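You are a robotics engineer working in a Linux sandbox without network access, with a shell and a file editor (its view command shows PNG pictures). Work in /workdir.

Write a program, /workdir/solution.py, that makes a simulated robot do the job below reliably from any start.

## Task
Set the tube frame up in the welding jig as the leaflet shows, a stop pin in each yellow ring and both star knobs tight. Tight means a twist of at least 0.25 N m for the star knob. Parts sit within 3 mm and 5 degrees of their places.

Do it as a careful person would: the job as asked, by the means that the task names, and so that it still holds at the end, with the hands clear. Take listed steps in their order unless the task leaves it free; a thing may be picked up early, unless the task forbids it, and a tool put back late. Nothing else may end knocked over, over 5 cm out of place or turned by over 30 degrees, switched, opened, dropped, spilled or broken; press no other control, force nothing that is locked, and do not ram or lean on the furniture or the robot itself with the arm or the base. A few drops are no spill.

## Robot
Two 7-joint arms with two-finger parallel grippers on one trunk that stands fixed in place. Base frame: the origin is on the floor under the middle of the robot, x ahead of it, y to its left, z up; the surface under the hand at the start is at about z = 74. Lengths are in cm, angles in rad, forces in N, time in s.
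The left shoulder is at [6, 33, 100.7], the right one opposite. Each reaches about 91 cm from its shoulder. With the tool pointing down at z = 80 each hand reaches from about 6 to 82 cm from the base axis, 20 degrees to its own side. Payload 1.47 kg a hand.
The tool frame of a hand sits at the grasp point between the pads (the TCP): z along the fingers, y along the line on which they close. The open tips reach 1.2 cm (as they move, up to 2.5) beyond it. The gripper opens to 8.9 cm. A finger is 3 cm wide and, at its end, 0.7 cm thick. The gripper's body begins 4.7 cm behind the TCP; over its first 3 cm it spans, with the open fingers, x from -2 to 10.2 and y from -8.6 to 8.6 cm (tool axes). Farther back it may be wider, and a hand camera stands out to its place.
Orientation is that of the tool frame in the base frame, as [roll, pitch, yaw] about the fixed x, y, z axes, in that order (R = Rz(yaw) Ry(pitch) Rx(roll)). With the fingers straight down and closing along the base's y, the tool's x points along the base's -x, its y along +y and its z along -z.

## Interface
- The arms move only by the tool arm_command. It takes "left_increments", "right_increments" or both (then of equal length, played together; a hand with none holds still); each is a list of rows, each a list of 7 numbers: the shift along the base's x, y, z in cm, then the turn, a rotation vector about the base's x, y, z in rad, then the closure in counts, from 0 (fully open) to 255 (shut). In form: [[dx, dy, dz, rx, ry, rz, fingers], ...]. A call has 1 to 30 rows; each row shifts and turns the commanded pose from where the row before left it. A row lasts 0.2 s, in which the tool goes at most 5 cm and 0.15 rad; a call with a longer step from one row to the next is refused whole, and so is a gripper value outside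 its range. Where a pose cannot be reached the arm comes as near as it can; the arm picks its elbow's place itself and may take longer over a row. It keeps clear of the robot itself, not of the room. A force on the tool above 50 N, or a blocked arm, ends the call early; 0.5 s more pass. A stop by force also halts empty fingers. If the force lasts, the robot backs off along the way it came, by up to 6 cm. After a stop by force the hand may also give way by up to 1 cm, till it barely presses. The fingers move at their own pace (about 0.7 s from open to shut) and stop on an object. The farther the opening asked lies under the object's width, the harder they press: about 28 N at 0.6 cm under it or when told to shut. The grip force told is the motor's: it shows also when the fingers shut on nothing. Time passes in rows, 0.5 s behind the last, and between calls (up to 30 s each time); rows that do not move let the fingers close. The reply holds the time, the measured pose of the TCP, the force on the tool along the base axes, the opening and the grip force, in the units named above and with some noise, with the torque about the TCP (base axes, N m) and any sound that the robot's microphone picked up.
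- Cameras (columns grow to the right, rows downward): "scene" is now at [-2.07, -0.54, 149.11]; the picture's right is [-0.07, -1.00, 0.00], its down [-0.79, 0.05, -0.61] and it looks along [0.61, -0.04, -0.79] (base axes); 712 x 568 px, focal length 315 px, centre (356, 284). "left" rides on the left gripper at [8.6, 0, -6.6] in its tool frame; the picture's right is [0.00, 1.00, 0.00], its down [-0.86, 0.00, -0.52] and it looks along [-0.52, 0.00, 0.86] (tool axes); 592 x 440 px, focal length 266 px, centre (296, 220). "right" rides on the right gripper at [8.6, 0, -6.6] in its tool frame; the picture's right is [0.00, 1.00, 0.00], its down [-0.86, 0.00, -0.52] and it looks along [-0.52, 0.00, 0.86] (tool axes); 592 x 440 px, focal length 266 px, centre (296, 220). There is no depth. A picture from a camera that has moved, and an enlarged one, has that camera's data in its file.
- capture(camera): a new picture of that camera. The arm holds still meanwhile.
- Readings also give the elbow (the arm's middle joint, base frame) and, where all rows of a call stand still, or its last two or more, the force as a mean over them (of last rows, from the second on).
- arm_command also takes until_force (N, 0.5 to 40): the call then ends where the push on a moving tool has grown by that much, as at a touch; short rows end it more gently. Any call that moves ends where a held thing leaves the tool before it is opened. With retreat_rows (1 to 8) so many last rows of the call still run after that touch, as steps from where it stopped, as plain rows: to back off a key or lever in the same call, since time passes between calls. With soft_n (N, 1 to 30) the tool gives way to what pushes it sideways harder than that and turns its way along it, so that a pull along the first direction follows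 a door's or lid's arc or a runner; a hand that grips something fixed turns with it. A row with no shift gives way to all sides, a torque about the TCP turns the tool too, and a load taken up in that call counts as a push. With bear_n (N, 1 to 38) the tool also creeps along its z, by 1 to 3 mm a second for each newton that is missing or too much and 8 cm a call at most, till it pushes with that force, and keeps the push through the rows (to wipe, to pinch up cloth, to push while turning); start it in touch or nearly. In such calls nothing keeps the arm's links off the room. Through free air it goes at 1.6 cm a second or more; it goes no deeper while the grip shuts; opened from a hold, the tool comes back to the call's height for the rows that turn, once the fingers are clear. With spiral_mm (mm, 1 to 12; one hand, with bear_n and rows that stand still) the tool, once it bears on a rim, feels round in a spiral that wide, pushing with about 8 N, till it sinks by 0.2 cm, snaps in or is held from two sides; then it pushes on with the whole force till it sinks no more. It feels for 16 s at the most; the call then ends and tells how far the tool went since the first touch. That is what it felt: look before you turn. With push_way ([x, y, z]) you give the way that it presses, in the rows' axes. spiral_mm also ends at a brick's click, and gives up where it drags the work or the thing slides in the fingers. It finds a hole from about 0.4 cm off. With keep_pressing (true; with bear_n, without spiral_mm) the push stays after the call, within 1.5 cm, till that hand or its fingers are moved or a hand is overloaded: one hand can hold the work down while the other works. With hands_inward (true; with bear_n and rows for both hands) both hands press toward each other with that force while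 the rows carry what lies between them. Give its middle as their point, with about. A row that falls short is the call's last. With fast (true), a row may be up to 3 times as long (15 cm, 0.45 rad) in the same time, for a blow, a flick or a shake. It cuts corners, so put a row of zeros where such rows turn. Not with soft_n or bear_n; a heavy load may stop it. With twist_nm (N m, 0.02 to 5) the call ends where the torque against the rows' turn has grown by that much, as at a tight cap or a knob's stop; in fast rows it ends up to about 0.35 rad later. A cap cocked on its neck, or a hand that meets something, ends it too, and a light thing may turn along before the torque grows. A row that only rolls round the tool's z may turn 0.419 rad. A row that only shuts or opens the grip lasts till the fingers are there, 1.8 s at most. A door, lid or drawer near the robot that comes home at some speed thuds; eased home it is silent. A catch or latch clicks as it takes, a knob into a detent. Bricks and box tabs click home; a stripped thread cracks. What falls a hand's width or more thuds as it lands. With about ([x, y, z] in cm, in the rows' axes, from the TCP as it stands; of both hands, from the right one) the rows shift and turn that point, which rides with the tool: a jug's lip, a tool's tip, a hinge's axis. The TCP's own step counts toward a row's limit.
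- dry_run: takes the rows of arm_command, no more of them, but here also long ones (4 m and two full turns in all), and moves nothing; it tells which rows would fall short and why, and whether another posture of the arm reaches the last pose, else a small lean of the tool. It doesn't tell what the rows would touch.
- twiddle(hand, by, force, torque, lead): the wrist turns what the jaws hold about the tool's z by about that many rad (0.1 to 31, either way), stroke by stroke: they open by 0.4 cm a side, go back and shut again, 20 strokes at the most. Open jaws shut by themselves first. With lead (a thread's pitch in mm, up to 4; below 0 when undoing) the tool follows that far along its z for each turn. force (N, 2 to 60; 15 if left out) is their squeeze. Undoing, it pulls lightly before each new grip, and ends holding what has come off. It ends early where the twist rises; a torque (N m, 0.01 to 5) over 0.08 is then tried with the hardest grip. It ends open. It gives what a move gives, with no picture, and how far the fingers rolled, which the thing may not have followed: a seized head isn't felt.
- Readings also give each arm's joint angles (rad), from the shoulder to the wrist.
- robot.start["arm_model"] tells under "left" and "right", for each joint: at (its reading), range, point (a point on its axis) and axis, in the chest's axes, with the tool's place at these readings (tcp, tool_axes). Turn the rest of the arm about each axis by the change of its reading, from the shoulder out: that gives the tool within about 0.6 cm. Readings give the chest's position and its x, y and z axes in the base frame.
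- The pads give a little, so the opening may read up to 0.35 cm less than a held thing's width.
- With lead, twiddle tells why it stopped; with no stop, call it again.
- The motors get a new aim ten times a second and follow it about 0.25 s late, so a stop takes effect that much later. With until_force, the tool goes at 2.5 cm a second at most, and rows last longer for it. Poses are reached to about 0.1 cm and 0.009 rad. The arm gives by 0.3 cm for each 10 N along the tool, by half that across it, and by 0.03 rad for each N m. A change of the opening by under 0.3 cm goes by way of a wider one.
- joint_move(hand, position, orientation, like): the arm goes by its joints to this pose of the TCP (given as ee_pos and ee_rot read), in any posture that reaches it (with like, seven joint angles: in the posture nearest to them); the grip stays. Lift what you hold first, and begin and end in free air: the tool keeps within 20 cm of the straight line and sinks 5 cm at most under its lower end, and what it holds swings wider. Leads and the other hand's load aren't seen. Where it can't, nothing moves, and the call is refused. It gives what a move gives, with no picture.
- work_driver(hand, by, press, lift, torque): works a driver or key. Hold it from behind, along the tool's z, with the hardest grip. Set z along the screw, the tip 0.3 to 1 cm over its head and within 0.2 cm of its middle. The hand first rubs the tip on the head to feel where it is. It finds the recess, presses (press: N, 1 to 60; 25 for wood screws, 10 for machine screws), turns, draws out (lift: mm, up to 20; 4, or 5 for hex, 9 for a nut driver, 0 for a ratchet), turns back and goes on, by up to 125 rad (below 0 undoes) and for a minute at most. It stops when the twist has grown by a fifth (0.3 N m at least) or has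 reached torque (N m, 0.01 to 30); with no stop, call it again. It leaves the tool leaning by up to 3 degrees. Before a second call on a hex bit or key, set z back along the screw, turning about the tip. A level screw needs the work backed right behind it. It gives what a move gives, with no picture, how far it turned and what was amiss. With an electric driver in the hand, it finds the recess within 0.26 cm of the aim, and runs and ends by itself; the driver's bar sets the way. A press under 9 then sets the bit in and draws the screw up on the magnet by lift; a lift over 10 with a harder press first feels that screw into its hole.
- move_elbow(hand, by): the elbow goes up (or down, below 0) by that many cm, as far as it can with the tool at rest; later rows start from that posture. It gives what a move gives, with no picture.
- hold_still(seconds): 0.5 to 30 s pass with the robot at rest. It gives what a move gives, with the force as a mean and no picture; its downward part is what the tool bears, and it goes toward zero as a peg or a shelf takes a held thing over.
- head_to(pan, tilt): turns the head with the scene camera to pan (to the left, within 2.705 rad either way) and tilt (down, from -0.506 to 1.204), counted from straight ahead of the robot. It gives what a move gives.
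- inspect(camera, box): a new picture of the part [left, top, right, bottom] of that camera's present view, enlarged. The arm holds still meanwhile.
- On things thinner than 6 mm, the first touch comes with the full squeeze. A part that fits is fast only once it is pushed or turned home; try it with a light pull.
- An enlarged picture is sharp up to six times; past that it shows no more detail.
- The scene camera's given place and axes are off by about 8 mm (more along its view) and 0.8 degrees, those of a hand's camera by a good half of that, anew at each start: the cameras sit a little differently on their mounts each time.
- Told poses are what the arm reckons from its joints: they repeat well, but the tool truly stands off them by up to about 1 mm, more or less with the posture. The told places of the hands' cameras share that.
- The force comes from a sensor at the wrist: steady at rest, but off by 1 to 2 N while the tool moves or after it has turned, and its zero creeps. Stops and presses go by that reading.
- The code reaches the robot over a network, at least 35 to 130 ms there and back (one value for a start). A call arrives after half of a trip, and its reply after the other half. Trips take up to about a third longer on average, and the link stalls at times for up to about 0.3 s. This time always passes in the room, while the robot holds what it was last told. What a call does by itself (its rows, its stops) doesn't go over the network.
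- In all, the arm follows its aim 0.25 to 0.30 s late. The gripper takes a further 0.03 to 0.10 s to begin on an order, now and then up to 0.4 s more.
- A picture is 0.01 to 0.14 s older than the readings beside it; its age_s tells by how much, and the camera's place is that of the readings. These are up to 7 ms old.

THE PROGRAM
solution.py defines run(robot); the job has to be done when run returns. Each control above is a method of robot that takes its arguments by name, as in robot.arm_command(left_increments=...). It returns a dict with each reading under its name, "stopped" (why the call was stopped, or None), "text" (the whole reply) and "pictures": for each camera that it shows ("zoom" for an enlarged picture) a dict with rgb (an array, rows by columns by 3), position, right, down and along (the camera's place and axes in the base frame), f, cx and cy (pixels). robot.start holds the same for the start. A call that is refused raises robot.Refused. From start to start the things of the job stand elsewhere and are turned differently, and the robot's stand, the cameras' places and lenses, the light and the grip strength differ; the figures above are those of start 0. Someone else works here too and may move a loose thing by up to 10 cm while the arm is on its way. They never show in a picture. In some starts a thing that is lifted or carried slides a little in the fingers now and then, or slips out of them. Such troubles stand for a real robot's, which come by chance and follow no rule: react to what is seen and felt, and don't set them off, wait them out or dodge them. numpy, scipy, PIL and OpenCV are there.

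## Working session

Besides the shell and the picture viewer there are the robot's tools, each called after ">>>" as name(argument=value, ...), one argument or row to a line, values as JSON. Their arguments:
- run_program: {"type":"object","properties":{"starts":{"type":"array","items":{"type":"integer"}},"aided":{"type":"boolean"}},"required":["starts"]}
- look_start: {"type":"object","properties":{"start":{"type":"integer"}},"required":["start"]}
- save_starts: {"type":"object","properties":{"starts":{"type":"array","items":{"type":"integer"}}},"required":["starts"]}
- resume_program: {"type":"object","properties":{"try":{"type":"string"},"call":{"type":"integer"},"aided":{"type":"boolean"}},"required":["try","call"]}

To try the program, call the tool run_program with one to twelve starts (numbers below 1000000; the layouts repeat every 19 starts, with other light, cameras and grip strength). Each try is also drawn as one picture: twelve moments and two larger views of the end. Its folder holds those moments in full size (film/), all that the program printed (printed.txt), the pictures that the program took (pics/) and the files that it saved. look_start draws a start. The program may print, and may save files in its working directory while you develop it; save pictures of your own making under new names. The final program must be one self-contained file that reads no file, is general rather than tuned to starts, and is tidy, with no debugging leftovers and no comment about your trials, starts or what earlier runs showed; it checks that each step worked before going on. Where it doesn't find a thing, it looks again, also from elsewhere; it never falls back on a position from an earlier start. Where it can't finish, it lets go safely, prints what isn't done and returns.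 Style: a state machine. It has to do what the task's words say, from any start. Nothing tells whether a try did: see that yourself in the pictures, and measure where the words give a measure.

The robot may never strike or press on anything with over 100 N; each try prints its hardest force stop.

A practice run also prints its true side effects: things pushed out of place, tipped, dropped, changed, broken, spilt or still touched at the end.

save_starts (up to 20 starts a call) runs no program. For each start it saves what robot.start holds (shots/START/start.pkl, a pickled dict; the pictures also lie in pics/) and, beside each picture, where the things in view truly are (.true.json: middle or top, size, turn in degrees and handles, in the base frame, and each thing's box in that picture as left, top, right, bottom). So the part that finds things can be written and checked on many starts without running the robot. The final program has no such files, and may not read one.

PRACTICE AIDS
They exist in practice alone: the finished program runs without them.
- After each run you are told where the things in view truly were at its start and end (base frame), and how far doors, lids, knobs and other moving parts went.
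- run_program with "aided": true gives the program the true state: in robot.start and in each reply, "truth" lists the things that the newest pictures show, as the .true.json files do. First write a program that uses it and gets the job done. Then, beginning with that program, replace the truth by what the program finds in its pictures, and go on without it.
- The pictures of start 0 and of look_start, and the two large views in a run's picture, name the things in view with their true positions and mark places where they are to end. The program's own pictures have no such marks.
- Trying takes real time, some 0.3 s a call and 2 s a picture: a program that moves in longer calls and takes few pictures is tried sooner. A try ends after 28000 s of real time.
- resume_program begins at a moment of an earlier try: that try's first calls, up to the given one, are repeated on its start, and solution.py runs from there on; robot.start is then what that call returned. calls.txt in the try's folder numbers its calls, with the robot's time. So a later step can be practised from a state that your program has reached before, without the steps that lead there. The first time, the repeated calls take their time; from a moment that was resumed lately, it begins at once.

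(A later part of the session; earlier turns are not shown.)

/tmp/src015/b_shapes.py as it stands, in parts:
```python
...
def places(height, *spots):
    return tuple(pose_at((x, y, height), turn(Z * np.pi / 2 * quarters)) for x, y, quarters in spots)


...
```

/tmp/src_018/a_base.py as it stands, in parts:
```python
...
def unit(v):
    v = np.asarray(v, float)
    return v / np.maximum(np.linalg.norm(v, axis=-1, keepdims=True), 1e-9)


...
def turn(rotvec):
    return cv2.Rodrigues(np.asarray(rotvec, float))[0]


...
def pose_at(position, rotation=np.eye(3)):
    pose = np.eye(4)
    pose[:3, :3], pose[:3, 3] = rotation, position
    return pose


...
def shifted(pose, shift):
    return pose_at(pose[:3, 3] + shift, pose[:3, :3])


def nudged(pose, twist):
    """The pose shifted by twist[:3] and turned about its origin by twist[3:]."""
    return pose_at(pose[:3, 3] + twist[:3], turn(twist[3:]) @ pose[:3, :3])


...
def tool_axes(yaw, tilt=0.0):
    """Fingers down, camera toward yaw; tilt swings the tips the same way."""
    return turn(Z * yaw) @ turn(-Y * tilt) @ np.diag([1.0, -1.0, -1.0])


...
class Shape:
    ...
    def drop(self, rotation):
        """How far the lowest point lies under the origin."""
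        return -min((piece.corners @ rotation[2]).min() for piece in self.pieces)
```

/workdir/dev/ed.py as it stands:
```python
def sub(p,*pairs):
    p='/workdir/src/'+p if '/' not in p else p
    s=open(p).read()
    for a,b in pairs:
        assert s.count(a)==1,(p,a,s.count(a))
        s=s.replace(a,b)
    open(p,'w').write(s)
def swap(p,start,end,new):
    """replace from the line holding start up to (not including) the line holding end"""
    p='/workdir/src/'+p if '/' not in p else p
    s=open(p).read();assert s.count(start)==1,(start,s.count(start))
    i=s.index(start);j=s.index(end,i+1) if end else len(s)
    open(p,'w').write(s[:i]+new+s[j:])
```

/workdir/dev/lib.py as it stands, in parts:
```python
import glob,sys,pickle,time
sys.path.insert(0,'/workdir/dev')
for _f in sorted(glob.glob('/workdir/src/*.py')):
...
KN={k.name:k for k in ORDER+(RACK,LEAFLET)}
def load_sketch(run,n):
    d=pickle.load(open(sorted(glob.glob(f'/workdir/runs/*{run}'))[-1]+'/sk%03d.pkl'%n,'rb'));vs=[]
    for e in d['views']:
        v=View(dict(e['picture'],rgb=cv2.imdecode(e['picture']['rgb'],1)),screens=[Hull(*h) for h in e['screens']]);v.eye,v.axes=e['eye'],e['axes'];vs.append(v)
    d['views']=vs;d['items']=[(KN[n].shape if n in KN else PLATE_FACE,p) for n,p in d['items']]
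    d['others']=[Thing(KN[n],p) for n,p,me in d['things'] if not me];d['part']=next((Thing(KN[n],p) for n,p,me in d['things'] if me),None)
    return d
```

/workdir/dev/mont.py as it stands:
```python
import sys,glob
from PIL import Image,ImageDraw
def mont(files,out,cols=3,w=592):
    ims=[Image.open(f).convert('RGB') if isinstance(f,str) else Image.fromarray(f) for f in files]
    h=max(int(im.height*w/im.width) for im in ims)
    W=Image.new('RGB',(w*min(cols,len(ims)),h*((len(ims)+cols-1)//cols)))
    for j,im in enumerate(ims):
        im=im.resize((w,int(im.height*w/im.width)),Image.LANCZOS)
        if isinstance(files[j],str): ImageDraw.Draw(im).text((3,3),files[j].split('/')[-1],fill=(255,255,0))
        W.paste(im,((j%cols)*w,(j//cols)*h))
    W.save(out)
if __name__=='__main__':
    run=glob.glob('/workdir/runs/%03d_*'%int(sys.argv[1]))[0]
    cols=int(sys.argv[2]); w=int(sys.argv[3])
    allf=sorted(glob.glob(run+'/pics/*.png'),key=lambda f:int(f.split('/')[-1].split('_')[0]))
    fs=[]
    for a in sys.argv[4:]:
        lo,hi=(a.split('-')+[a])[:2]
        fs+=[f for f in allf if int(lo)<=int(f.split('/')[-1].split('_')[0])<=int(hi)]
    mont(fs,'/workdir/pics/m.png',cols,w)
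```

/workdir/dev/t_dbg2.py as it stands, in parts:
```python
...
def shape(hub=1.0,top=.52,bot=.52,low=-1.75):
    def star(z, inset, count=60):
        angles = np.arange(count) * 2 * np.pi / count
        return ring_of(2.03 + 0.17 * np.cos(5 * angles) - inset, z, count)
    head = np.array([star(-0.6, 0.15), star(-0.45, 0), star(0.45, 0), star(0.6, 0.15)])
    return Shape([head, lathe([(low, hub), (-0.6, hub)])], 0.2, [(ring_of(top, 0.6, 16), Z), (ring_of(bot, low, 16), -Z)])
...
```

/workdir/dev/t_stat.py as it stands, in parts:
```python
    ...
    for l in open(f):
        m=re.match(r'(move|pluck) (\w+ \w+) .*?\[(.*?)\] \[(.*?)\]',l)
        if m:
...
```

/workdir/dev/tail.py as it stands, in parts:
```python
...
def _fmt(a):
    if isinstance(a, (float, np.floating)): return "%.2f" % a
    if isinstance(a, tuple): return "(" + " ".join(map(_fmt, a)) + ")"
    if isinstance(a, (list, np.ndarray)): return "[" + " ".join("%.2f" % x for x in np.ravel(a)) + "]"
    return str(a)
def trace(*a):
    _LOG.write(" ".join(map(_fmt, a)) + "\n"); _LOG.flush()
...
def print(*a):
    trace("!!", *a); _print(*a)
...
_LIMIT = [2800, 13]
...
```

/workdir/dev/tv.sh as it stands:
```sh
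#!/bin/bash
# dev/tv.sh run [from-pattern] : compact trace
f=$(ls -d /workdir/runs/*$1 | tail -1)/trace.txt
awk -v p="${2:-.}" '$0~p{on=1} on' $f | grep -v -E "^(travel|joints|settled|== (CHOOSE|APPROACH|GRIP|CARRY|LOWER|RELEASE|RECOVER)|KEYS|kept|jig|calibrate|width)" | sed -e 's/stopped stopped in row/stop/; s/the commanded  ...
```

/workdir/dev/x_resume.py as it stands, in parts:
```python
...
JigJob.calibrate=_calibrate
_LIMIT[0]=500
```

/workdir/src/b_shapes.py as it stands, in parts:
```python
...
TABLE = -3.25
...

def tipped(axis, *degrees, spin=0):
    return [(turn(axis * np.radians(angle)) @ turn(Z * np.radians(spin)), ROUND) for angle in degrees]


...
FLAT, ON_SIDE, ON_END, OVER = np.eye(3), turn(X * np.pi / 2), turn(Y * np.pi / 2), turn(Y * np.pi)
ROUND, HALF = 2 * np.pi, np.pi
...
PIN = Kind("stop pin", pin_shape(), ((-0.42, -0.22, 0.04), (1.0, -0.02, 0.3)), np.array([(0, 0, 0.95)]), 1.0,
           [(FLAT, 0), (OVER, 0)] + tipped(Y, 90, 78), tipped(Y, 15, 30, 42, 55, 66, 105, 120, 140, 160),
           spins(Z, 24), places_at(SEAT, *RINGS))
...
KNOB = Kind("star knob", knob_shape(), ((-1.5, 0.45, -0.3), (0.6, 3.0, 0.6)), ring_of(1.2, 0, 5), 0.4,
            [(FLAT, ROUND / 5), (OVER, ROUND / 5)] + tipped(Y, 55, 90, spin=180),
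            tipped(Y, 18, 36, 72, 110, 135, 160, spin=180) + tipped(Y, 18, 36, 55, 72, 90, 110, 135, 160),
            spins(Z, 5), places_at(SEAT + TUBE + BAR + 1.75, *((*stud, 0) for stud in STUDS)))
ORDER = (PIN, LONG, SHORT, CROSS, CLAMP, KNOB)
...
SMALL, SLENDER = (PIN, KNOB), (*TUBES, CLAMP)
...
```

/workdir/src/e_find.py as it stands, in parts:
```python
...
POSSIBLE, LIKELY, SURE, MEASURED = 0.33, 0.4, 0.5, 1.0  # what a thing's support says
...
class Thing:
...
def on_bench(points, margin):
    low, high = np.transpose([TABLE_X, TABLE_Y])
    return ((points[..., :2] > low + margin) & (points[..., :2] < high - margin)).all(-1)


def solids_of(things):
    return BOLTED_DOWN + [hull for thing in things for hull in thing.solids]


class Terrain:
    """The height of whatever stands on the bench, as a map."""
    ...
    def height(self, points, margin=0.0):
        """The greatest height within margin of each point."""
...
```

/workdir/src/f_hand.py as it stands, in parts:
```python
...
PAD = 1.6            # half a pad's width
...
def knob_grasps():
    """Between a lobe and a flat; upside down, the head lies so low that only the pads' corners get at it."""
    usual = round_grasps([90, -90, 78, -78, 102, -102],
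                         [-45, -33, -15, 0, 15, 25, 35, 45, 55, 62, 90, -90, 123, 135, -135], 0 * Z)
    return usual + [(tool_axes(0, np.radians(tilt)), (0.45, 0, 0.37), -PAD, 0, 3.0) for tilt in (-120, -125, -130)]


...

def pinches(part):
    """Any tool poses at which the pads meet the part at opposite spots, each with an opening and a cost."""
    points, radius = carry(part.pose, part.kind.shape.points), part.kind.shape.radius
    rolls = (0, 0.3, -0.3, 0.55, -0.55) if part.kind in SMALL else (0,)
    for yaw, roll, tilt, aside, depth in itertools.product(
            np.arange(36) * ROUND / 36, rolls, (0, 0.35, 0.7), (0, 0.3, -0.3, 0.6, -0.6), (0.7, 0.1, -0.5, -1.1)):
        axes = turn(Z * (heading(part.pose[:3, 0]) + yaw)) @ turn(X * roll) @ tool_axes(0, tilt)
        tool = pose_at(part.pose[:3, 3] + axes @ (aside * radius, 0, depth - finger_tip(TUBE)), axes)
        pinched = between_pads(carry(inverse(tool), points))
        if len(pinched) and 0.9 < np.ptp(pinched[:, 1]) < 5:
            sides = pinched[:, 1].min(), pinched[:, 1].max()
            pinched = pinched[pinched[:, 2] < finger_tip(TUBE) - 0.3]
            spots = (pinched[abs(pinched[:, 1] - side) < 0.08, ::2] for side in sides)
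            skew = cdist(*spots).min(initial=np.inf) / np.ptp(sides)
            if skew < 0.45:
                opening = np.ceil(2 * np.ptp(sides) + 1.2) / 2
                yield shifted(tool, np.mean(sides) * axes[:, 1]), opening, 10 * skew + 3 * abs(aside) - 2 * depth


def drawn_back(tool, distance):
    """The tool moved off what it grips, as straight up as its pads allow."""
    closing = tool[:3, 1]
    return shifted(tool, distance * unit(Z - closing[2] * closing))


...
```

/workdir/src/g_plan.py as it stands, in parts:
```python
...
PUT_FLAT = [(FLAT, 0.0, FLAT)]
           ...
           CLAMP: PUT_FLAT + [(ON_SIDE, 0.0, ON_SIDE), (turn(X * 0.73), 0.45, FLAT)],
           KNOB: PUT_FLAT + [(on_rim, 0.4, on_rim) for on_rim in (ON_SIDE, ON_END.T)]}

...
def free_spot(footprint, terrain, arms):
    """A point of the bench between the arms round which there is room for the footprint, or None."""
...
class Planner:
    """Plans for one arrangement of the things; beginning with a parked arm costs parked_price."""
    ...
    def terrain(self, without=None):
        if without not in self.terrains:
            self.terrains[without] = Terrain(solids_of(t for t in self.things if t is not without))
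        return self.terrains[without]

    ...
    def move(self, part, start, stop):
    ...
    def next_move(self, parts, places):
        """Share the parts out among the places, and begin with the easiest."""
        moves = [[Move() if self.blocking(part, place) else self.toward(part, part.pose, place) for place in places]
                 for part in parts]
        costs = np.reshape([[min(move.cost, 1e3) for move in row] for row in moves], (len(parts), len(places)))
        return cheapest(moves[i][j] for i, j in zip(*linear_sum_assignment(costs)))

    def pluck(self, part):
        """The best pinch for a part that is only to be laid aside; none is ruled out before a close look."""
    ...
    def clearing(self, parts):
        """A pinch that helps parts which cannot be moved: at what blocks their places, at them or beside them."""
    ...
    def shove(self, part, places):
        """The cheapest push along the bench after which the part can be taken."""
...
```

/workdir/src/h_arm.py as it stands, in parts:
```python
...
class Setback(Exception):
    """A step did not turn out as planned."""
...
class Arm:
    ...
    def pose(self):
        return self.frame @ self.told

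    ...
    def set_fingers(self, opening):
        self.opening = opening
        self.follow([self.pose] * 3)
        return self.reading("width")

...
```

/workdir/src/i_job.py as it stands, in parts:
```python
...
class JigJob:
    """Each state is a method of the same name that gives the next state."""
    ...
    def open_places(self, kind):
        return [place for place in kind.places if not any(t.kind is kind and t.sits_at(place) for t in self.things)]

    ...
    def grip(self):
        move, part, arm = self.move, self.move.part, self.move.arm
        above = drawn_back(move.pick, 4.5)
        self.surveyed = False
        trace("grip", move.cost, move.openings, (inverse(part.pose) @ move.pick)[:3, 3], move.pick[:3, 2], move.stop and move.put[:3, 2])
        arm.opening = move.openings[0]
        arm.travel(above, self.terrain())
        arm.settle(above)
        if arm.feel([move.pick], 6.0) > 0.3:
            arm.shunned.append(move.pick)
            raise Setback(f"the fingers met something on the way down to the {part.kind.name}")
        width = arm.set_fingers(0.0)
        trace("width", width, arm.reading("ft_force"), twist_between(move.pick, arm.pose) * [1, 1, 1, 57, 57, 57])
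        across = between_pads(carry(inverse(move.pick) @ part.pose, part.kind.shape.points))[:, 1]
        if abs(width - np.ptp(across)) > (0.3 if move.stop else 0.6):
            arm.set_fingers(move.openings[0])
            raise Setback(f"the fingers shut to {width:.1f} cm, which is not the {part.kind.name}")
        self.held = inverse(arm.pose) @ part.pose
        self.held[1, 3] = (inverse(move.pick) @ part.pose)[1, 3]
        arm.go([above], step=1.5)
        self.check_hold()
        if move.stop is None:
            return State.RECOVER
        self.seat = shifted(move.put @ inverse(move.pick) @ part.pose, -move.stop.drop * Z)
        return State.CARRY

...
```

```bash
cd /workdir && cat > /tmp/e.py <<'E'
import sys;sys.path.insert(0,'dev')
from ed import *
sub('f_hand.py',('''    return usual + [(tool_axes(0, np.radians(tilt)), (0.45, 0, 0.37), -PAD, 0, 3.0) for tilt in (-120, -125, -130)]
''','''    return usual + [(tool_axes(HALF / 2, tilt), (0, 0.2, 0.37), -PAD, 0, 3.0) for tilt in np.radians([-120, -125, -130])]
'''))
sub('g_plan.py',('''           KNOB: PUT_FLAT + [(on_rim, 0.4, on_rim) for on_rim in (ON_SIDE, ON_END.T)]}''','''           KNOB: PUT_FLAT + [(ON_SIDE, 0.4, ON_SIDE)]}'''))
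sub('b_shapes.py',('''            [(FLAT, ROUND / 5), (OVER, ROUND / 5)] + tipped(Y, 55, 90, spin=180),
            tipped(Y, 18, 36, 72, 110, 135, 160, spin=180) + tipped(Y, 18, 36, 55, 72, 90, 110, 135, 160),
''','''            [(FLAT, ROUND / 5), (OVER, ROUND / 5)] + tipped(Y, 50, 90, -50, -90),
            [pose for angle in (18, 36, 54, 72, 90, 110, 135, 160) for pose in tipped(Y, angle, -angle)],
'''),('''def tipped(axis, *degrees, spin=0):
    return [(turn(axis * np.radians(angle)) @ turn(Z * np.radians(spin)), ROUND) for angle in degrees]''','''def tipped(axis, *degrees):
    return [(turn(axis * np.radians(angle)), ROUND) for angle in degrees]'''))
sub('i_job.py',('(0.3 if move.stop else 0.6)','(0.4 if move.stop else 0.6)'))
E
python3 /tmp/e.py; (python3 dev/t_rest.py 15.5 star_knob > /tmp/a.txt &) ; python3 dev/t_rest.py 0.5 star_knob | sed -n '7~3p'; sleep 3; sed -n '7~3p' /tmp/a.txt; grep -c STUCK /tmp/a.txt; cat dev/t_sv.py; grep -n "found.*star knob \[[^]]*\] -\?0\." runs/*/trace.txt | cut -d: -f1,2 | tr '\n' ' '
```

```text
star knob [ 0.  0. -1.] 0.3 0  | L 13.4 lean 55>35 z0.00 | R 3.8 lean 35>55 2s
star knob [ 0.  0. -1.] 1.9 1  | R 12.8 lean 55>35 z0.00 | L 3.1 lean 28>62 2s
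star knob [0.77 0.   0.64] 0.3 0  | R 3.9 lean 21>33 0s
star knob [0.77 0.   0.64] 1.9 1  | R 3.2 lean 25>25 0s
star knob [1. 0. 0.] 0.3 0  | L 7.5 lean 45>45 2s
star knob [1. 0. 0.] 1.9 1  | R 6.5 lean 57>33 2s
star knob [-0.77  0.    0.64] 0.3 0  | R 3.3 lean 21>33 0s
star knob [-0.77  0.    0.64] 1.9 1  | L 3.1 lean 25>25 0s
star knob [-1.  0.  0.] 0.3 0  | L 6.5 lean 29>62 1s
star knob [-1.  0.  0.] 1.9 1  | L 5.8 lean 29>62 1s
star knob [ 0.  0. -1.] 0.3 0  | R 13.7 lean 55>35 z0.00 | L 3.9 lean 35>55 2s
star knob [ 0.  0. -1.] 1.9 1  | R 13.7 lean 55>35 z0.00 | L 3.4 lean 45>45 2s
star knob [0.77 0.   0.64] 0.3 0  | R 4.0 lean 21>33 0s
star knob [0.77 0.   0.64] 1.9 1  | R 3.2 lean 25>25 0s
star knob [1. 0. 0.] 0.3 0  | L 6.8 lean 45>45 2s
star knob [1. 0. 0.] 1.9 1  | R 5.7 lean 29>62 1s
star knob [-0.77  0.    0.64] 0.3 0  | L 3.5 lean 19>35 0s
star knob [-0.77  0.    0.64] 1.9 1  | L 3.0 lean 25>25 0s
star knob [-1.  0.  0.] 0.3 0  | L 8.8 lean 29>62 2s
star knob [-1.  0.  0.] 1.9 1  | L 5.8 lean 29>62 1s
0
"""redo surveys: run:n[:m] (placed things taken from sketch m, default n-1)"""
from lib import *
cv2.setNumThreads(1)
ims=[]
for a in sys.argv[1:]:
    r,n,*m=a.split(':');d=load_sketch(r,int(n));v=d['views'][0];t0=time.time()
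    placed=[t for t in load_sketch(r,int(m[0]) if m else int(n)-1)['others'] if t.placed] if int(n)>1 else []
    kept=[p for p in placed if still_shows(p,v,solids_of(t for t in placed if t is not p))]
    F=Search(v,kept).find({k:max(len(k.places),1)-sum(t.kind is k for t in kept) for k in (LEAFLET,RACK,LONG,SHORT,CROSS,CLAMP,KNOB,PIN)})
    print(a,'%.0fs'%(time.time()-t0),len(F)+len(kept),'lost',[(t.kind.name,t.pose[:3,3],t in kept) for t in placed if t not in kept or not t.placed])
    for f in F:
        if f.support<.5 or not lies_square(f.kind,f.pose) or (f.kind in ORDER and f.pose[2,3]>0):
            print('   ',f.kind.name,f.pose[:3,3],f.pose[:3,0],f.pose[:3,2],'%.2f'%f.support)
            ims.append(label(draw(v,[(f.kind.shape,f.pose)],(f.pose[:3,3],f.kind.shape.radius+2),360),a+' %.2f'%f.support))
mont(ims,'pics/m.png',4,360)
runs/015_start12/trace.txt:649 runs/016_start6/trace.txt:490 runs/016_start6/trace.txt:626 runs/016_start6/trace.txt:679 runs/016_start6/trace.txt:734 runs/016_start6/trace.txt:794 runs/016_start6/trace.txt:849 runs/016_start6/trace.txt:915 runs/016_start6/trace.txt:1009 runs/016_start6/trace.txt:1080 runs/016_start6/trace.txt:1129 runs/016_start6/trace.txt:1187 runs/016_start6/trace.txt:1236 runs/016_start6/trace.txt:1275 runs/016_start6/trace.txt:1389 runs/017_start30/trace.txt:12 runs/017_start30/trace.txt:410 runs/018_start23/trace.txt:755 runs/018_start23/trace.txt:791 runs/018_start26/trace.txt:723 runs/018_start26/trace.txt:835 runs/019_start23/trace.txt:782 runs/019_start24/trace.txt:382 runs/019_start26/trace.txt:699 runs/019_start26/trace.txt:743 runs/019_start26/trace.txt:781 runs/019_start26/trace.txt:830 runs/019_start26/trace.txt:873 runs/019_start26/trace.txt:916 runs/019_start27/trace.txt:942 runs/019_start27/trace.txt:965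 runs/019_start27/trace.txt:993 runs/019_start27/trace.txt:1023 runs/019_start29/trace.txt:799 runs/019_start29/trace.txt:827 runs/019_start29/trace.txt:851 runs/019_start29/trace.txt:876 runs/019_start32/trace.txt:689 runs/019_start32/trace.txt:713 runs/019_start32/trace.txt:751 runs/019_start32/trace.txt:779 runs/019_start32/trace.txt:809 runs/019_start32/trace.txt:845 runs/019_start35/trace.txt:653 runs/019_start35/trace.txt:678 runs/019_start35/trace.txt:722 
```

```bash
cd /workdir && sed -n 12p runs/017_start30/trace.txt | grep -o "(star knob[^)]*)"; sed -i 's/_LIMIT\[0\]=500/_LIMIT[0]=300\nJigJob.tighten=lambda self: State.FINISH/' dev/x_resume.py && python3 dev/build.py dev/x_resume.py
```

```text
(star knob [4.05 45.12 -1.38] 0.01 0.64)
(star knob [11.66 44.92 -1.50] 1.00 0.63)
2291 lines
ATTR? capture 2271
```

>>> resume_program(
  try="022_start38",
  call=518,
)

```text
start 38: the program ran to its end; ended at 1097 s after 54 calls; force stops 0; side effects: none; picture: runs/024_start38/film.png
truly, at the start (base frame, cm): stop pin middle [42.5, 5.5, 76.0], turned 10.0 degrees; stop pin middle [37.1, 14.6, 76.0], turned -99.0 degrees; stop pin middle [70.5, 38.0, 76.0], turned -51.0 degrees; stop pin middle [37.8, 24.3, 76.0], turned -113.0 degrees; stop pin middle [59.5, 17.4, 76.0], turned 120.0 degrees; stop pin middle [88.6, 20.1, 76.0], turned 47.0 degrees; stop pin middle [36.9, 1.4, 76.0], turned -2.0 degrees; stop pin middle [51.4, 16.6, 75.2], turned -180.0 degrees; stop pin middle [81.4, 25.4, 76.0], turned -40.0 degrees; stop pin middle [76.1, 2.1, 76.0], turned 140.0 degrees; long mitred tube middle [54.8, -30.9, 75.2], turned 4.0 degrees; short mitred tube middle [56.9, -43.5, 75.2], turned 16.0 degrees; clamp bar middle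 [57.5, 32.5, 74.6], turned -90.0 degrees; long mitred tube middle [64.6, -36.4, 75.2], turned 0.0 degrees; short mitred tube middle [51.6, -56.7, 75.2], turned -130.0 degrees; clamp bar middle [44.7, 44.3, 74.6], turned -157.0 degrees
truly, at the end (base frame, cm): stop pin middle [51.5, -18.0, 77.0], turned -19.0 degrees; stop pin middle [66.5, -23.0, 77.0], turned -154.0 degrees; stop pin middle [66.5, 12.1, 77.0], turned -48.0 degrees; stop pin middle [51.5, 7.0, 77.0], turned -122.0 degrees; stop pin middle [61.5, -3.0, 77.0], turned 154.0 degrees; stop pin middle [56.5, 12.1, 77.0], turned -11.0 degrees; stop pin middle [71.5, -18.0, 77.0], turned -34.0 degrees; stop pin middle [61.5, -8.0, 77.0], turned 2.0 degrees; stop pin middle [71.5, 7.0, 77.0], turned -55.0 degrees; stop pin middle [56.5, -23.0, 77.0], turned 100.0 degrees; long mitred tube middle [54.0, -5.5, 78.4], turned -90.0 degrees; short mitred tube middle [61.6, -20.4, 78.4], turned 0.0 degrees; clamp bar middle [61.5, 2.0, 80.3], turned -90.0 degrees; long mitred tube middle [69.0, -5.4, 78.4], turned 90.0 degrees; short mitred tube middle [61.6, 9.5, 78.4], turned 180.0 degrees; clamp bar middle [61.5, -13.0, 80.3], turned -90.0 degrees
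Not done: star knob not tight
Not done: star knob not tight
real 116 clock 1096.4 moves 2
```

```bash
cd /workdir && W=140 dev/tv.sh 024_start38 | head -60; grep ^width runs/024_start38/trace.txt | cut -c1-40
```

```text
== CALIBRATE 1001.00
== SURVEY 1001.00
lost
sketch 1 survey
found (leaflet [19.82 -0.74 -3.25] 1.00 0.73) (pin rack [-1.49 29.08 -0.35] 1.00 0.68) (star knob [-7.07 51.40 -2.65] -1.00 0.93)
move star knob left 13.50 False [-7.07 51.40 -2.65] [0 0 -1.00] to [-20 6.00 -1.12] [0 1.00 0]
examined [-0.12 -0.07 0 0 0 -0.03] 0.86 0.57 1.00
sketch 2 examine
grip 13.20 (5.90 5.90) [0 1.21 -2.29] [0.25 -0.78 -0.57] [0 0.57 -0.82]
hold [0.03 0.03 -0.06 0.19 0.67 0.30] 0.78 0.52 1.59
hold [0.03 0.03 -0.06 0.18 0.75 0.28] 0.78 0.52 1.59
hold [0.03 0.03 -0.06 0.18 0.76 0.28] 0.78 0.52 1.59
sketch 3 hold
lowered star knob 0 stay -0.20 [-1.00 1.50 6.80] [0.02 -0.07 0.10 0.31 0.07 0.21]
move star knob right 4.12 True [-20 6.00 -1.12] [0 1.00 0] to [0 -7.50 6.10] [0 0 1.00]
examined [0.71 -0.09 0.01 1.74 17.86 0.27] 0.91 0.61 2.00
sketch 4 examine
grip 5.81 (5.90 5.90) [0.45 1.01 0.59] [0.09 -0.44 -0.89] [-0.18 0.86 -0.47]
hold [0.06 0 -0.05 -0.52 -1.69 0.28] 0.86 0.57 1.60
hold [0.06 0 -0.05 -0.59 -2.44 0.32] 0.86 0.58 1.60
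hold [0.06 0 -0.05 -0.61 -2.56 0.32] 0.86 0.58 1.60
sketch 5 hold
stop 11 (right hand): force  [0 0.10 0.40] [-0.01 -0.02 0.35 0 0 -0.01]
lowered star knob 0 stay -0.20 [0 0.10 0.40] [-0.01 -0.02 0.16 0.12 0.06 -0.32]
rests star knob [0.01 0 0.10 0 0 0.76] 0.84 0.56 1.79
sketch 6 rests
== TIGHTEN 1089.40
== FINISH 1089.40
!! Not done: star knob not tight
!! Not done: star knob not tight
width 4.28 [-0.10 0.00 0.20] [0.02 0.02 
width 4.47 [0.10 1.00 0.40] [0.06 -0.00 
```

```bash
cd /workdir; cat dev/x_drop.py; for s in 38 40 41 46; do W=150 dev/tv.sh 022_start$s | grep -E "^(move|!!)" | grep -B1 -E "left the tool|no longer" | grep ^move | cut -c1-75; done
```

```text
_LIMIT[:] = 2600, 12
_LEFT = dict(zip(ORDER, np.random.default_rng().permutation([1, 1, 1, 0, 0, 0])))
_carry = JigJob.carry
def _dropping(self):
    part, arm = self.move.part, self.move.arm
    if not (self.move.stop.final and _LEFT[part.kind] and (part.kind is not PIN or len(self.open_places(PIN)) < 4)):
        return _carry(self)
    _LEFT[part.kind] -= 1
    rng = np.random.default_rng(int(self.link.readings["clock"] * 10))
    def go(*legs, step):
        del arm.go
        n = max(1, int(len(legs[1]) * rng.uniform(0.6, 0.92)))
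        arm.go(legs[0], legs[1][:n], step=step)
        arm.set_fingers(7.0)
        raise Setback("TEST DROP " + part.kind.name + _fmt(arm.pose[:3, 3]))
    arm.go = go
    return _carry(self)
JigJob.carry = _dropping
move stop pin right 0 True [-24.35 20.08 -1.10] [0 0 1.00] to [5.00 -17.50 
move long tube right 0.74 True [-6.73 -25.42 -2.00] [0 0 1.00] to [-7.50 0 
move star knob left 0.02 True [-4.18 44.53 -1.50] [0 0 1.00] to [0 7.50 6.1
move long tube right 0.75 True [0.68 -25.26 -2.00] [0 0 1.00] to [7.50 0 1.
move stop pin right 1.59 True [14.36 1.07 -1.10] [0 0 1.00] to [0 2.50 -0.1
move long tube right 0.75 True [1.71 -30.11 -2.00] [0 0 1.00] to [7.50 0 1.
move stop pin left 0.30 True [-1.07 53.71 -1.10] [0 0 1.00] to [-5.00 17.50
move stop pin right 8.54 False [-20 17.00 -2.07] [0 1.00 0] to [-20 9.00 -1
move stop pin left 14.74 False [8.28 22.12 -1.99] [-0.01 -1.00 -0.01] to [-
```

```bash
cd /workdir && cat > dev/t_mc.py <<'E'
"""random resting poses all over the bench: does the chain of choices end in the place?  seed seconds kinds"""
from lib import *
cv2.setNumThreads(1)
class A:
    def __init__(s,n,y): s.name=n;s.shoulder=np.array([-55.5,y+(33 if n=='L' else -33),23.45]);s.parked=False
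    def strain(s,t): return strain(t,s.shoulder)
rng=np.random.default_rng(int(sys.argv[1]));T=time.time()+float(sys.argv[2]);kinds=[KN[k.replace('_',' ')] for k in sys.argv[3:]]
lay=[]
for s in range(38,48):
    d=load_sketch('022_start%d'%s,1);lay.append((s,d['views'][0].eye[1],d['others']))
n=0
while time.time()<T:
    s,y,th=lay[rng.integers(len(lay))];arms=[A(k,y) for k in 'LR'];kind=kinds[rng.integers(len(kinds))]
    done=ORDER[:ORDER.index(kind)];last=rng.integers(len(kind.places))
    others=[t for t in th if t.kind not in done+(kind,)]+[Thing(k,p) for k in done for p in k.places]+[Thing(kind,p) for i,p in enumerate(kind.places) if i!=last]
    for t in others: t.support=MEASURED
    src=[t for t in th if t.kind is kind];src=src[rng.integers(len(src))]
    p=src.pose[:3,3]*rng.choice([1,rng.uniform(0,1)])+rng.normal(0,7,3)
    rest=kind.rests[rng.integers(len(kind.rests))][0];R=turn(Z*rng.uniform(0,7))@rest
    ter=Terrain(solids_of(others));p[2]=0;pts=kind.shape.points@R.T+p;h=ter.height(pts)
    if np.ptp(h)>0.05 or h.max()>0 or not on_bench(pts,0).all(): continue
    p[2]=h.max()+kind.shape.drop(R);part=Thing(kind,pose_at(p,R));txt='';used=[];n+=1;t0=time.time();pl=[kind.places[last]]
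    for step in range(7):
        P=Planner(others+[part],arms,used);m=P.next_move([part],pl)
        if m.cost<np.inf:
            txt+=' move %.0f'%m.cost
            if m.stop.final: break
            used.append(m.stop);part=Thing(kind,m.stop.rest);continue
        m=P.shove(part,pl)
        if m.cost<np.inf:
            w=(m.put-m.pick)[:3,3];dd=min((3,6,10,15,20),key=lambda k:abs(np.linalg.norm(w)-1.8-k));txt+=' shove %d'%dd;part=Thing(kind,shifted(part.pose,unit(w)*dd));continue
        m=P.clearing([part])
        if m.cost==np.inf: txt+=' STUCK';break
        txt+=' pluck '+m.part.kind.name;Rm=m.part.pose[:3,:3]
        sp=free_spot(m.part.kind.shape.points[::7]@Rm.T,P.terrain(m.part),arms);new=Thing(m.part.kind,pose_at(sp+Z*m.part.kind.shape.drop(Rm),Rm))
        if m.part is part: part=new
        else: others=[new if t is m.part else t for t in others]
    else: txt+=' LOOP'
    if any(k in txt for k in('STUCK','LOOP','pluck','shove')): print(s,kind.name,p,R[:,2],txt,'%.0fs'%(time.time()-t0),flush=True)
print('cases',n)
E
(python3 dev/t_mc.py 1 420 stop_pin > /tmp/a.txt 2>&1 &); python3 dev/t_mc.py 2 420 star_knob; sleep 15; cat /tmp/a.txt
```

```text
43 star knob [14.88  2.47 -1.32] [-0.74 -0.67  0.  ]  pluck star knob move 6 21s
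42 star knob [34.16 29.52 -1.3 ] [-0.29  0.71  0.64]  STUCK 13s
44 star knob [37.07 31.17 -1.05] [ 0.49 -0.87  0.  ]  STUCK 11s
40 star knob [31.8  26.29 -2.65] [ 0.  0. -1.]  STUCK 12s
41 star knob [31.18 20.99 -1.28] [-0.23 -0.73  0.64]  STUCK 8s
41 star knob [26.84 20.96 -1.3 ] [-0.68 -0.35  0.64]  STUCK 9s
40 star knob [20.29 23.69 -1.3 ] [-0.73 -0.25  0.64]  shove 6 move 4 20s
42 star knob [28.17 34.51 -1.28] [ 0.29 -0.71  0.64]  pluck star knob move 3 19s
41 star knob [31.02 23.9  -1.32] [0.59 0.81 0.  ]  STUCK 11s
42 star knob [27.44 31.61 -1.32] [0.5  0.87 0.  ]  pluck star knob move 7 26s
42 star knob [13.89 29.2  -2.65] [-0. -0. -1.]  shove 10 move 14 move 4 32s
42 star knob [29.67 27.48 -1.32] [-1.   -0.04  0.  ]  pluck star knob move 7 21s
44 star knob [15.13 25.35 -2.65] [ 0.  0. -1.]  shove 6 move 15 move 4 43s
39 star knob [-15.66  32.44  -1.28] [-0.19 -0.74  0.64]  shove 6 move 4 25s
cases 132
44 stop pin [ 4.99 35.01 -1.3 ] [-0. -0. -1.]  pluck stop pin move 17 move 9 move 0 17s
46 stop pin [13.54 22.75 -1.3 ] [ 0. -0. -1.]  shove 15 move 17 move 8 move 0 58s
38 stop pin [26.52 23.8  -2.07] [-0.28 -0.96  0.  ]  STUCK 14s
45 stop pin [-13.85   8.26  -1.3 ] [ 0. -0. -1.]  pluck stop pin move 17 move 9 move 0 25s
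46 stop pin [12.02 22.27 -2.07] [-0.71 -0.7   0.  ]  shove 3 move 15 move 9 move 0 29s
40 stop pin [-14.79  -2.56  -2.07] [0.75 0.67 0.  ]  shove 15 move 8 move 0 39s
47 stop pin [-9.87 15.35  1.05] [ 0.95 -0.24  0.21]  shove 6 move 4 35s
cases 69
```

```bash
cd /workdir && cat > /tmp/t.py <<'E'
import sys;sys.path.insert(0,'/workdir/dev')
from lib import *
import lib
class A:
    def __init__(s,n,y): s.name=n;s.shoulder=np.array([-55.5,y+(33 if n=='L' else -33),23.45]);s.parked=False
    def strain(s,t): return strain(t,s.shoulder)
rng=np.random.default_rng(int(sys.argv[1]))
src=open('/workdir/src/f_hand.py').read();i=src.index('def pinches');code=src[i:src.index('def drawn_back')]
T=time.time()+400
while time.time()<T:
    s=rng.integers(38,48);d=load_sketch('022_start%d'%s,1);th=d['others'];arms=[A(k,d['views'][0].eye[1]) for k in 'LR']
    far=[t for t in th if t.kind is PIN and t.pose[0,3]>22]
    if not far: continue
    f=far[rng.integers(len(far))];others=[t for t in th if t.kind is not PIN]
    R=turn(Z*rng.uniform(0,7))@PIN.rests[rng.choice([2,2,1])][0];p=f.pose[:3,3]+rng.normal(0,2.5,3);p[2]=TABLE+PIN.shape.drop(R)
    if Terrain(solids_of(others)).height(PIN.shape.points@R.T+p).max()>TABLE+.01: continue
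    part=Thing(PIN,pose_at(p,R));P=Planner(others+[part],arms);out=[P.next_move([part],PIN.places[:1]).cost]
    if out[0]==np.inf:
        for tilts in ('(0, 0.35, 0.7)','(0.55, 0.95)'):
            exec(code.replace('(0, 0.35, 0.7)',tilts),lib.__dict__);out.append(P.pluck(part).cost)
        if min(out)==np.inf: out.append(P.shove(part,PIN.places[:1]).cost)
    print(s,p,R[:,2],np.array(out),flush=True)
E
(python3 /tmp/t.py 1 > /tmp/a.txt &); python3 /tmp/t.py 2; sleep 20; cat /tmp/a.txt
```

```text
46 [27.95 26.29 -1.3 ] [ 0.  0. -1.] [ inf 3.66 4.62]
43 [25.71 28.06 -1.3 ] [ 0.  0. -1.] [19.45]
47 [29.08 34.34 -2.07] [ 0.07 -1.    0.  ] [ inf 2.02 5.95]
44 [25.49 34.39 -1.3 ] [ 0. -0. -1.] [21.35]
43 [23.93 29.03 -1.3 ] [ 0.  0. -1.] [19.54]
43 [28.22 27.63 -1.3 ] [ 0. -0. -1.] [21.63]
43 [28.3  31.43 -2.07] [ 0.97 -0.25  0.  ] [16.93]
38 [26.59 28.93 -1.3 ] [-0.  0. -1.] [19.52]
43 [24.14 27.31 -2.07] [ 0.2  -0.98  0.  ] [ inf 1.76 0.59]
44 [28.7  31.73 -1.3 ] [-0. -0. -1.] [25.]
47 [21.32 28.89 -1.3 ] [ 0.  0. -1.] [17.6]
44 [21.93 35.42 -2.07] [0.77 0.64 0.  ] [16.22]
47 [32.5  32.05 -1.3 ] [-0. -0. -1.] [ inf  inf 5.53]
43 [28.58 27.97 -2.07] [ 0.11 -0.99  0.  ] [ inf 2.84 7.44]
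47 [23.98 28.82 -1.3 ] [ 0.  0. -1.] [18.7]
43 [30.51 24.83 -2.07] [0.92 0.39 0.  ] [inf inf inf inf]
38 [26.62 25.73 -1.3 ] [-0.  0. -1.] [19.46]
47 [21.95 28.5  -1.3 ] [-0.  0. -1.] [17.86]
47 [26.68 28.01 -2.07] [0.11 0.99 0.  ] [ inf  inf 9.72]
46 [23.63 26.47 -2.07] [-1.   -0.06  0.  ] [11.71]
38 [29.09 25.73 -1.3 ] [ 0.  0. -1.] [22.49]
44 [29.83 34.42 -2.07] [-0.9   0.43  0.  ] [10.47]
43 [24.32 25.45 -1.3 ] [-0.  0. -1.] [19.88]
44 [26.   33.81 -2.07] [ 0.28 -0.96  0.  ] [ inf 1.42 0.67]
43 [28.94 24.58 -2.07] [1.   0.02 0.  ] [inf inf inf inf]
39 [23.43 31.47 -2.07] [ 0.85 -0.53  0.  ] [15.39]
44 [30.76 28.94 -2.07] [-0.22 -0.97  0.  ] [inf inf inf inf]
46 [25.22 26.25 -2.07] [-0.32 -0.95  0.  ] [ inf 1.66 2.68]
46 [22.61 23.58 -2.07] [-0.92  0.4   0.  ] [ inf 6.12 4.3 ]
39 [26.73 29.19 -1.3 ] [ 0.  0. -1.] [20.44]
46 [26.79 26.45 -2.07] [0.93 0.37 0.  ] [ inf 5.54 7.85]
38 [22.26 25.92 -2.07] [0.99 0.11 0.  ] [16.08]
39 [25.12 30.07 -1.3 ] [ 0.  0. -1.] [20.16]
46 [25.31 27.03 -2.07] [ 0.37 -0.93  0.  ] [ inf 2.62 5.03]
47 [30.86 30.46 -2.07] [ 0.48 -0.88  0.  ] [inf inf inf inf]
39 [24.53 33.43 -2.07] [ 1.   -0.04  0.  ] [14.95]
47 [23.76 32.46 -2.07] [-0.98 -0.17  0.  ] [16.12]
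39 [26.54 33.05 -2.07] [0.86 0.5  0.  ] [17.19]
38 [29.03 26.56 -2.07] [ 1.   -0.03  0.  ] [ inf 6.78 6.95]
43 [31.1  23.67 -2.07] [-0.51 -0.86  0.  ] [inf inf inf inf]
46 [27.66 26.98 -2.07] [-1.    0.09  0.  ] [12.18]
38 [34.29 30.93 -2.07] [0.49 0.87 0.  ] [inf inf inf inf]
38 [21.48 25.88 -1.3 ] [-0. -0. -1.] [17.84]
47 [27.19 29.38 -1.3 ] [-0. -0. -1.] [21.36]
43 [29.29 23.97 -2.07] [-0.3   0.96  0.  ] [ inf  inf 7.97]
39 [25.43 27.9  -2.07] [ 0.44 -0.9   0.  ] [ inf 2.92 2.05]
39 [24.1  28.89 -2.07] [-0.83  0.56  0.  ] [10.46]
44 [24.09 30.01 -2.07] [ 0.68 -0.74  0.  ] [16.46]
46 [29.83 27.62 -2.07] [-0.87 -0.49  0.  ] [inf inf 8.6]
38 [30.8  26.99 -2.07] [0.94 0.33 0.  ] [inf inf inf inf]
44 [21.3  30.56 -1.3 ] [-0.  0. -1.] [17.54]
43 [28.96 27.68 -2.07] [-1.  -0.1  0. ] [ inf 4.38 5.99]
43 [31.65 28.43 -1.3 ] [ 0.  0. -1.] [ inf 6.42 4.38]
38 [30.54 24.29 -2.07] [-1.   -0.03  0.  ] [inf inf inf inf]
44 [29.03 32.19 -2.07] [0.93 0.38 0.  ] [ inf 3.23 7.15]
47 [28.1  27.89 -1.3 ] [-0.  0. -1.] [ inf 6.12 4.3 ]
43 [24.43 29.19 -2.07] [0.93 0.36 0.  ] [18.66]
39 [28.24 30.55 -2.07] [ 0.88 -0.47  0.  ] [18.05]
46 [25.61 24.38 -2.07] [-0.67  0.74  0.  ] [10.48]
47 [25.24 29.17 -1.3 ] [-0.  0. -1.] [18.99]
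39 [22.61 29.38 -1.3 ] [ 0.  0. -1.] [  inf  0.75 -0.02]
39 [32.63 27.04 -2.07] [0.87 0.48 0.  ] [inf inf inf inf]
43 [29.35 25.64 -1.3 ] [-0. -0. -1.] [22.39]
47 [22.81 27.44 -2.07] [-0.22 -0.98  0.  ] [ inf 6.16  inf]
46 [26.11 24.32 -1.3 ] [-0. -0. -1.] [ inf 3.14 4.3 ]
43 [25.64 28.75 -1.3 ] [ 0. -0. -1.] [19.38]
38 [27.13 22.49 -1.3 ] [ 0. -0. -1.] [ inf 9.75  inf]
46 [23.56 22.82 -1.3 ] [ 0.  0. -1.] [ inf 6.46 6.5 ]
44 [29.92 28.31 -1.3 ] [ 0.  0. -1.] [ inf 6.91  inf]
44 [25.99 34.31 -2.07] [-0.97 -0.23  0.  ] [12.41]
46 [22.31 25.31 -2.07] [ 0. -1.  0.] [ inf 1.91 1.27]
46 [27.13 26.76 -2.07] [0.41 0.91 0.  ] [ inf 2.79 6.85]
43 [27.04 29.56 -2.07] [1.   0.04 0.  ] [16.47]
44 [28.85 30.8  -2.07] [-0.89  0.46  0.  ] [11.35]
44 [28.98 30.24 -2.07] [ 0.82 -0.57  0.  ] [ inf 7.91 6.48]
38 [25.46 25.98 -2.07] [-0.23  0.97  0.  ] [ inf 3.73 4.52]
39 [27.37 28.03 -1.3 ] [ 0.  0. -1.] [22.89]
43 [24.56 28.4  -2.07] [0.72 0.69 0.  ] [ inf 0.91 0.61]
47 [32.  31.8 -1.3] [ 0.  0. -1.] [ inf  inf 4.32]
47 [28.5  29.51 -1.3 ] [-0. -0. -1.] [20.95]
39 [26.28 29.24 -2.07] [-0.92 -0.39  0.  ] [ inf 3.34 2.23]
47 [24.4  26.51 -2.07] [0.89 0.45 0.  ] [inf inf inf inf]
46 [24.44 26.17 -2.07] [ 0.14 -0.99  0.  ] [ inf 2.32 2.62]
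43 [28.21 25.44 -2.07] [0.16 0.99 0.  ] [ inf  inf 7.96]
47 [31.23 32.67 -2.07] [-0.89  0.45  0.  ] [ inf 8.27 6.07]
43 [24.76 28.52 -1.3 ] [-0.  0. -1.] [19.44]
47 [33.06 31.35 -2.07] [-0.53  0.85  0.  ] [inf inf inf inf]
46 [26.44 24.44 -2.07] [-0.3  -0.96  0.  ] [  inf  7.38 10.24]
47 [28.65 29.57 -2.07] [0.63 0.78 0.  ] [ inf 3.73 5.69]
43 [32.74 24.26 -2.07] [ 0.97 -0.25  0.  ] [inf inf inf inf]
43 [25.27 26.18 -2.07] [0.9  0.44 0.  ] [ inf 1.46 3.51]
46 [24.61 25.25 -2.07] [0.97 0.24 0.  ] [ inf 4.48 6.  ]
43 [26.86 27.07 -2.07] [0.93 0.37 0.  ] [ inf 3.84 4.53]
38 [28.08 26.62 -1.3 ] [-0. -0. -1.] [21.81]
47 [31.96 28.71 -1.3 ] [ 0.  0. -1.] [inf inf inf inf]
39 [27.57 29.37 -2.07] [-0.49 -0.87  0.  ] [ inf 1.41 2.17]
38 [26.33 25.47 -2.07] [ 0.08 -1.    0.  ] [ inf 2.6  4.85]
38 [25.01 25.81 -2.07] [0.06 1.   0.  ] [ inf 2.22 2.21]
47 [23.59 27.59 -2.07] [-0.91  0.42  0.  ] [16.28]
38 [25.43 23.79 -2.07] [0.68 0.73 0.  ] [ inf  inf 6.13]
44 [29.59 34.57 -2.07] [-0.39 -0.92  0.  ] [ inf 2.26 7.12]
47 [26.98 29.65 -1.3 ] [ 0. -0. -1.] [21.41]
47 [28.38 29.51 -2.07] [0.94 0.34 0.  ] [ inf  inf 9.08]
44 [26.06 34.1  -2.07] [-0.36  0.93  0.  ] [ inf 1.38 0.77]
43 [26.49 25.17 -2.07] [0.89 0.46 0.  ] [ inf 2.78 5.21]
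47 [32.12 34.62 -2.07] [-0.36 -0.93  0.  ] [inf inf 6.7]
39 [25.31 28.9  -2.07] [0.9  0.44 0.  ] [ inf 2.83 2.85]
```

```bash
cd /workdir && python3 - <<'E'
import sys;sys.path.insert(0,'dev')
from ed import *
sub('f_hand.py',('''    for yaw, roll, tilt, aside, depth in itertools.product(
            np.arange(36) * ROUND / 36, rolls, (0, 0.35, 0.7), (0, 0.3, -0.3, 0.6, -0.6), (0.7, 0.1, -0.5, -1.1)):
''','''    yaws, tilts = np.arange(36) * ROUND / 36, (0, 0.35, 0.7, 0.95)
    asides, depths = (0, 0.3, -0.3, 0.6, -0.6), (0.7, 0.1, -0.5, -1.1)
    for yaw, roll, tilt, aside, depth in itertools.product(yaws, rolls, tilts, asides, depths):
'''))
import glob,re,numpy as np
def found(l): return [(m[0],np.array(m[1].split(),float),float(m[2])) for m in re.findall(r'\((\w+ ?\w*) \[(.*?)\] (\S+) ',l)]
for f in sorted(glob.glob('/workdir/runs/01[4-9]*/trace.txt')+glob.glob('/workdir/runs/022*/trace.txt')):
    last=[];pend=None
    for l in open(f):
        m=re.match(r'(move|pluck) (\w+ \w+) .*?\[(.*?)\] \[(.*?)\]',l)
        if m: k=m[2];p=np.array(m[3].split(),float);z=m[4].split()[2]
        if l.startswith('!!') and ('left the tool' in l or 'no longer' in l): pend=l.split()[1]
        if l.startswith('found'):
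            F=found(l)
            if pend:
                new=[t for t in F if t[0]==k and (not any(o[0]==k and np.linalg.norm(o[1]-t[1])<.25 for o in last) or np.linalg.norm(t[1]-p)<.3)]
                print(f[14:25],pend,k,z,[('%.1f'%np.linalg.norm((t[1]-p)[:2]),t[2]) for t in new]);pend=None
            last=F
E
```

```text
014_start14 carry: stop pin 1.00 [('6.9', -0.0)]
014_start16 grip: stop pin 1.00 [('8.4', 0.0)]
014_start16 carry: stop pin 1.00 [('1.8', 1.0)]
014_start17 carry: stop pin -0.00 [('7.4', 0.08)]
014_start17 grip: stop pin 0.00 [('0.7', -0.07)]
014_start17 carry: stop pin -0.00 [('8.4', 0.0)]
014_start17 grip: stop pin 0.00 [('0.3', 0.16)]
015_start1/ carry: stop pin 1.00 [('20.5', 0.01)]
015_start1/ carry: stop pin 1.00 [('1.2', 1.0)]
015_start1/ grip: clamp bar 1.00 [('0.1', 1.0)]
015_start10 carry: stop pin 1.00 [('28.4', 0.75)]
015_start10 grip: stop pin 1.00 [('0.1', 1.0), ('41.3', -0.02)]
015_start12 grip: star knob 1.00 [('3.0', 0.59)]
015_start9/ carry: long tube 1.00 [('5.2', 0.0)]
016_start11 carry: stop pin 1.00 [('13.0', -0.02)]
016_start11 grip: stop pin 0.19 [('3.6', -1.0)]
016_start11 carry: stop pin 1.00 [('0.3', 0.24)]
016_start11 grip: stop pin 0.00 [('1.5', 0.09)]
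016_start11 grip: short tube 0.00 [('1.8', 0.0)]
016_start11 grip: cross tube 0.88 [('0.1', 0.88)]
016_start11 grip: cross tube 0.88 [('0.0', 0.88)]
016_start6/ carry: stop pin 1.00 [('2.7', -0.01)]
016_start6/ carry: stop pin 1.00 [('18.9', 1.0)]
016_start6/ carry: long tube 0.00 [('9.1', 0.0)]
017_start20 carry: stop pin -1.00 [('9.3', -0.04)]
017_start20 grip: stop pin 1.00 [('1.5', 0.43)]
017_start22 grip: stop pin 1.00 [('1.5', -0.01)]
017_start22 carry: stop pin 1.00 [('12.8', 1.0)]
017_start23 grip: stop pin 0.09 [('0.2', 0.09)]
017_start25 grip: stop pin 1.00 [('0.2', 1.0)]
017_start25 grip: stop pin 1.00 [('0.5', 1.0)]
017_start37 grip: stop pin 1.00 [('0.4', 1.0)]
018_start23 carry: stop pin 1.00 [('2.8', 0.2)]
018_start23 carry: cross tube 1.00 [('4.1', 1.0)]
018_start27 carry: stop pin -0.00 [('8.7', -0.01)]
018_start27 carry: stop pin -0.01 [('2.1', -0.0)]
018_start27 grip: clamp bar 1.00 [('0.1', 1.0)]
018_start32 grip: stop pin 1.00 [('1.7', 0.33)]
019_start27 carry: stop pin 1.00 [('10.1', -0.36)]
019_start27 grip: stop pin 0.00 [('0.1', 0.04), ('19.1', -0.33)]
019_start27 grip: cross tube 1.00 [('0.2', 1.0)]
019_start32 grip: stop pin 1.00 [('1.7', -0.02)]
019_start32 grip: stop pin 1.00 [('0.3', 1.0)]
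019_start32 grip: short tube 1.00 [('0.1', 1.0)]
019_start34 grip: stop pin 1.00 [('2.7', 0.21)]
019_start34 grip: stop pin 1.00 [('2.6', 0.0), ('26.2', 1.0)]
019_start34 carry: long tube 1.00 [('17.5', 1.0)]
019_start34 grip: short tube 1.00 [('0.1', 1.0)]
019_start34 carry: cross tube 1.00 [('14.9', 1.0)]
022_start38 grip: stop pin 1.00 [('0.1', 1.0)]
022_start38 grip: long tube 1.00 [('0.1', 1.0)]
022_start38 grip: star knob 1.00 [('7.5', -1.0)]
022_start40 grip: long tube 1.00 [('0.1', 1.0)]
022_start41 carry: stop pin 1.00 [('3.1', -0.0)]
022_start41 grip: long tube 1.00 [('1.1', 1.0)]
022_start46 grip: stop pin 1.00 [('0.3', 1.0)]
022_start46 carry: stop pin 0.00 [('14.2', -0.04)]
022_start46 grip: stop pin -0.01 [('6.1', 0.02)]
```

```bash
cd /workdir && cat > dev/x_drop2.py <<'E'

_LIMIT[:] = 2500, 14
_LEFT = dict(zip(ORDER, [1, *np.random.default_rng().permutation([1, 0, 0, 0]), 3]))
_carry = JigJob.carry
def _dropping(self):
    part, arm = self.move.part, self.move.arm
    rng = np.random.default_rng(int(self.link.readings["clock"] * 10))
    if not (self.move.stop.final and _LEFT[part.kind] and (part.kind is not PIN or len(self.open_places(PIN)) < 4)):
        return _carry(self)
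    if part.kind is KNOB and len(self.open_places(KNOB)) == 2 and _LEFT[KNOB] < 3:
        return _carry(self)
    _LEFT[part.kind] -= 1
    def go(*legs, step):
        del arm.go
        n = max(1, int(len(legs[1]) * rng.uniform(0.05, 0.95)))
        arm.go(legs[0], legs[1][:n], step=step)
        if part.kind in SMALL:
            arm.go([nudged(arm.pose, np.r_[Z, rng.uniform(-0.3, 0.3, 2), 0])])
        arm.set_fingers(7.0)
        raise Setback("TEST DROP " + part.kind.name + _fmt(arm.pose[:3, 3]))
    arm.go = go
    return _carry(self)
JigJob.carry = _dropping
E
python3 dev/build.py dev/x_drop2.py; rm -rf runs/01[0-3]*/pics runs/00*/pics
```

```text
2302 lines
ATTR? capture 2272
```

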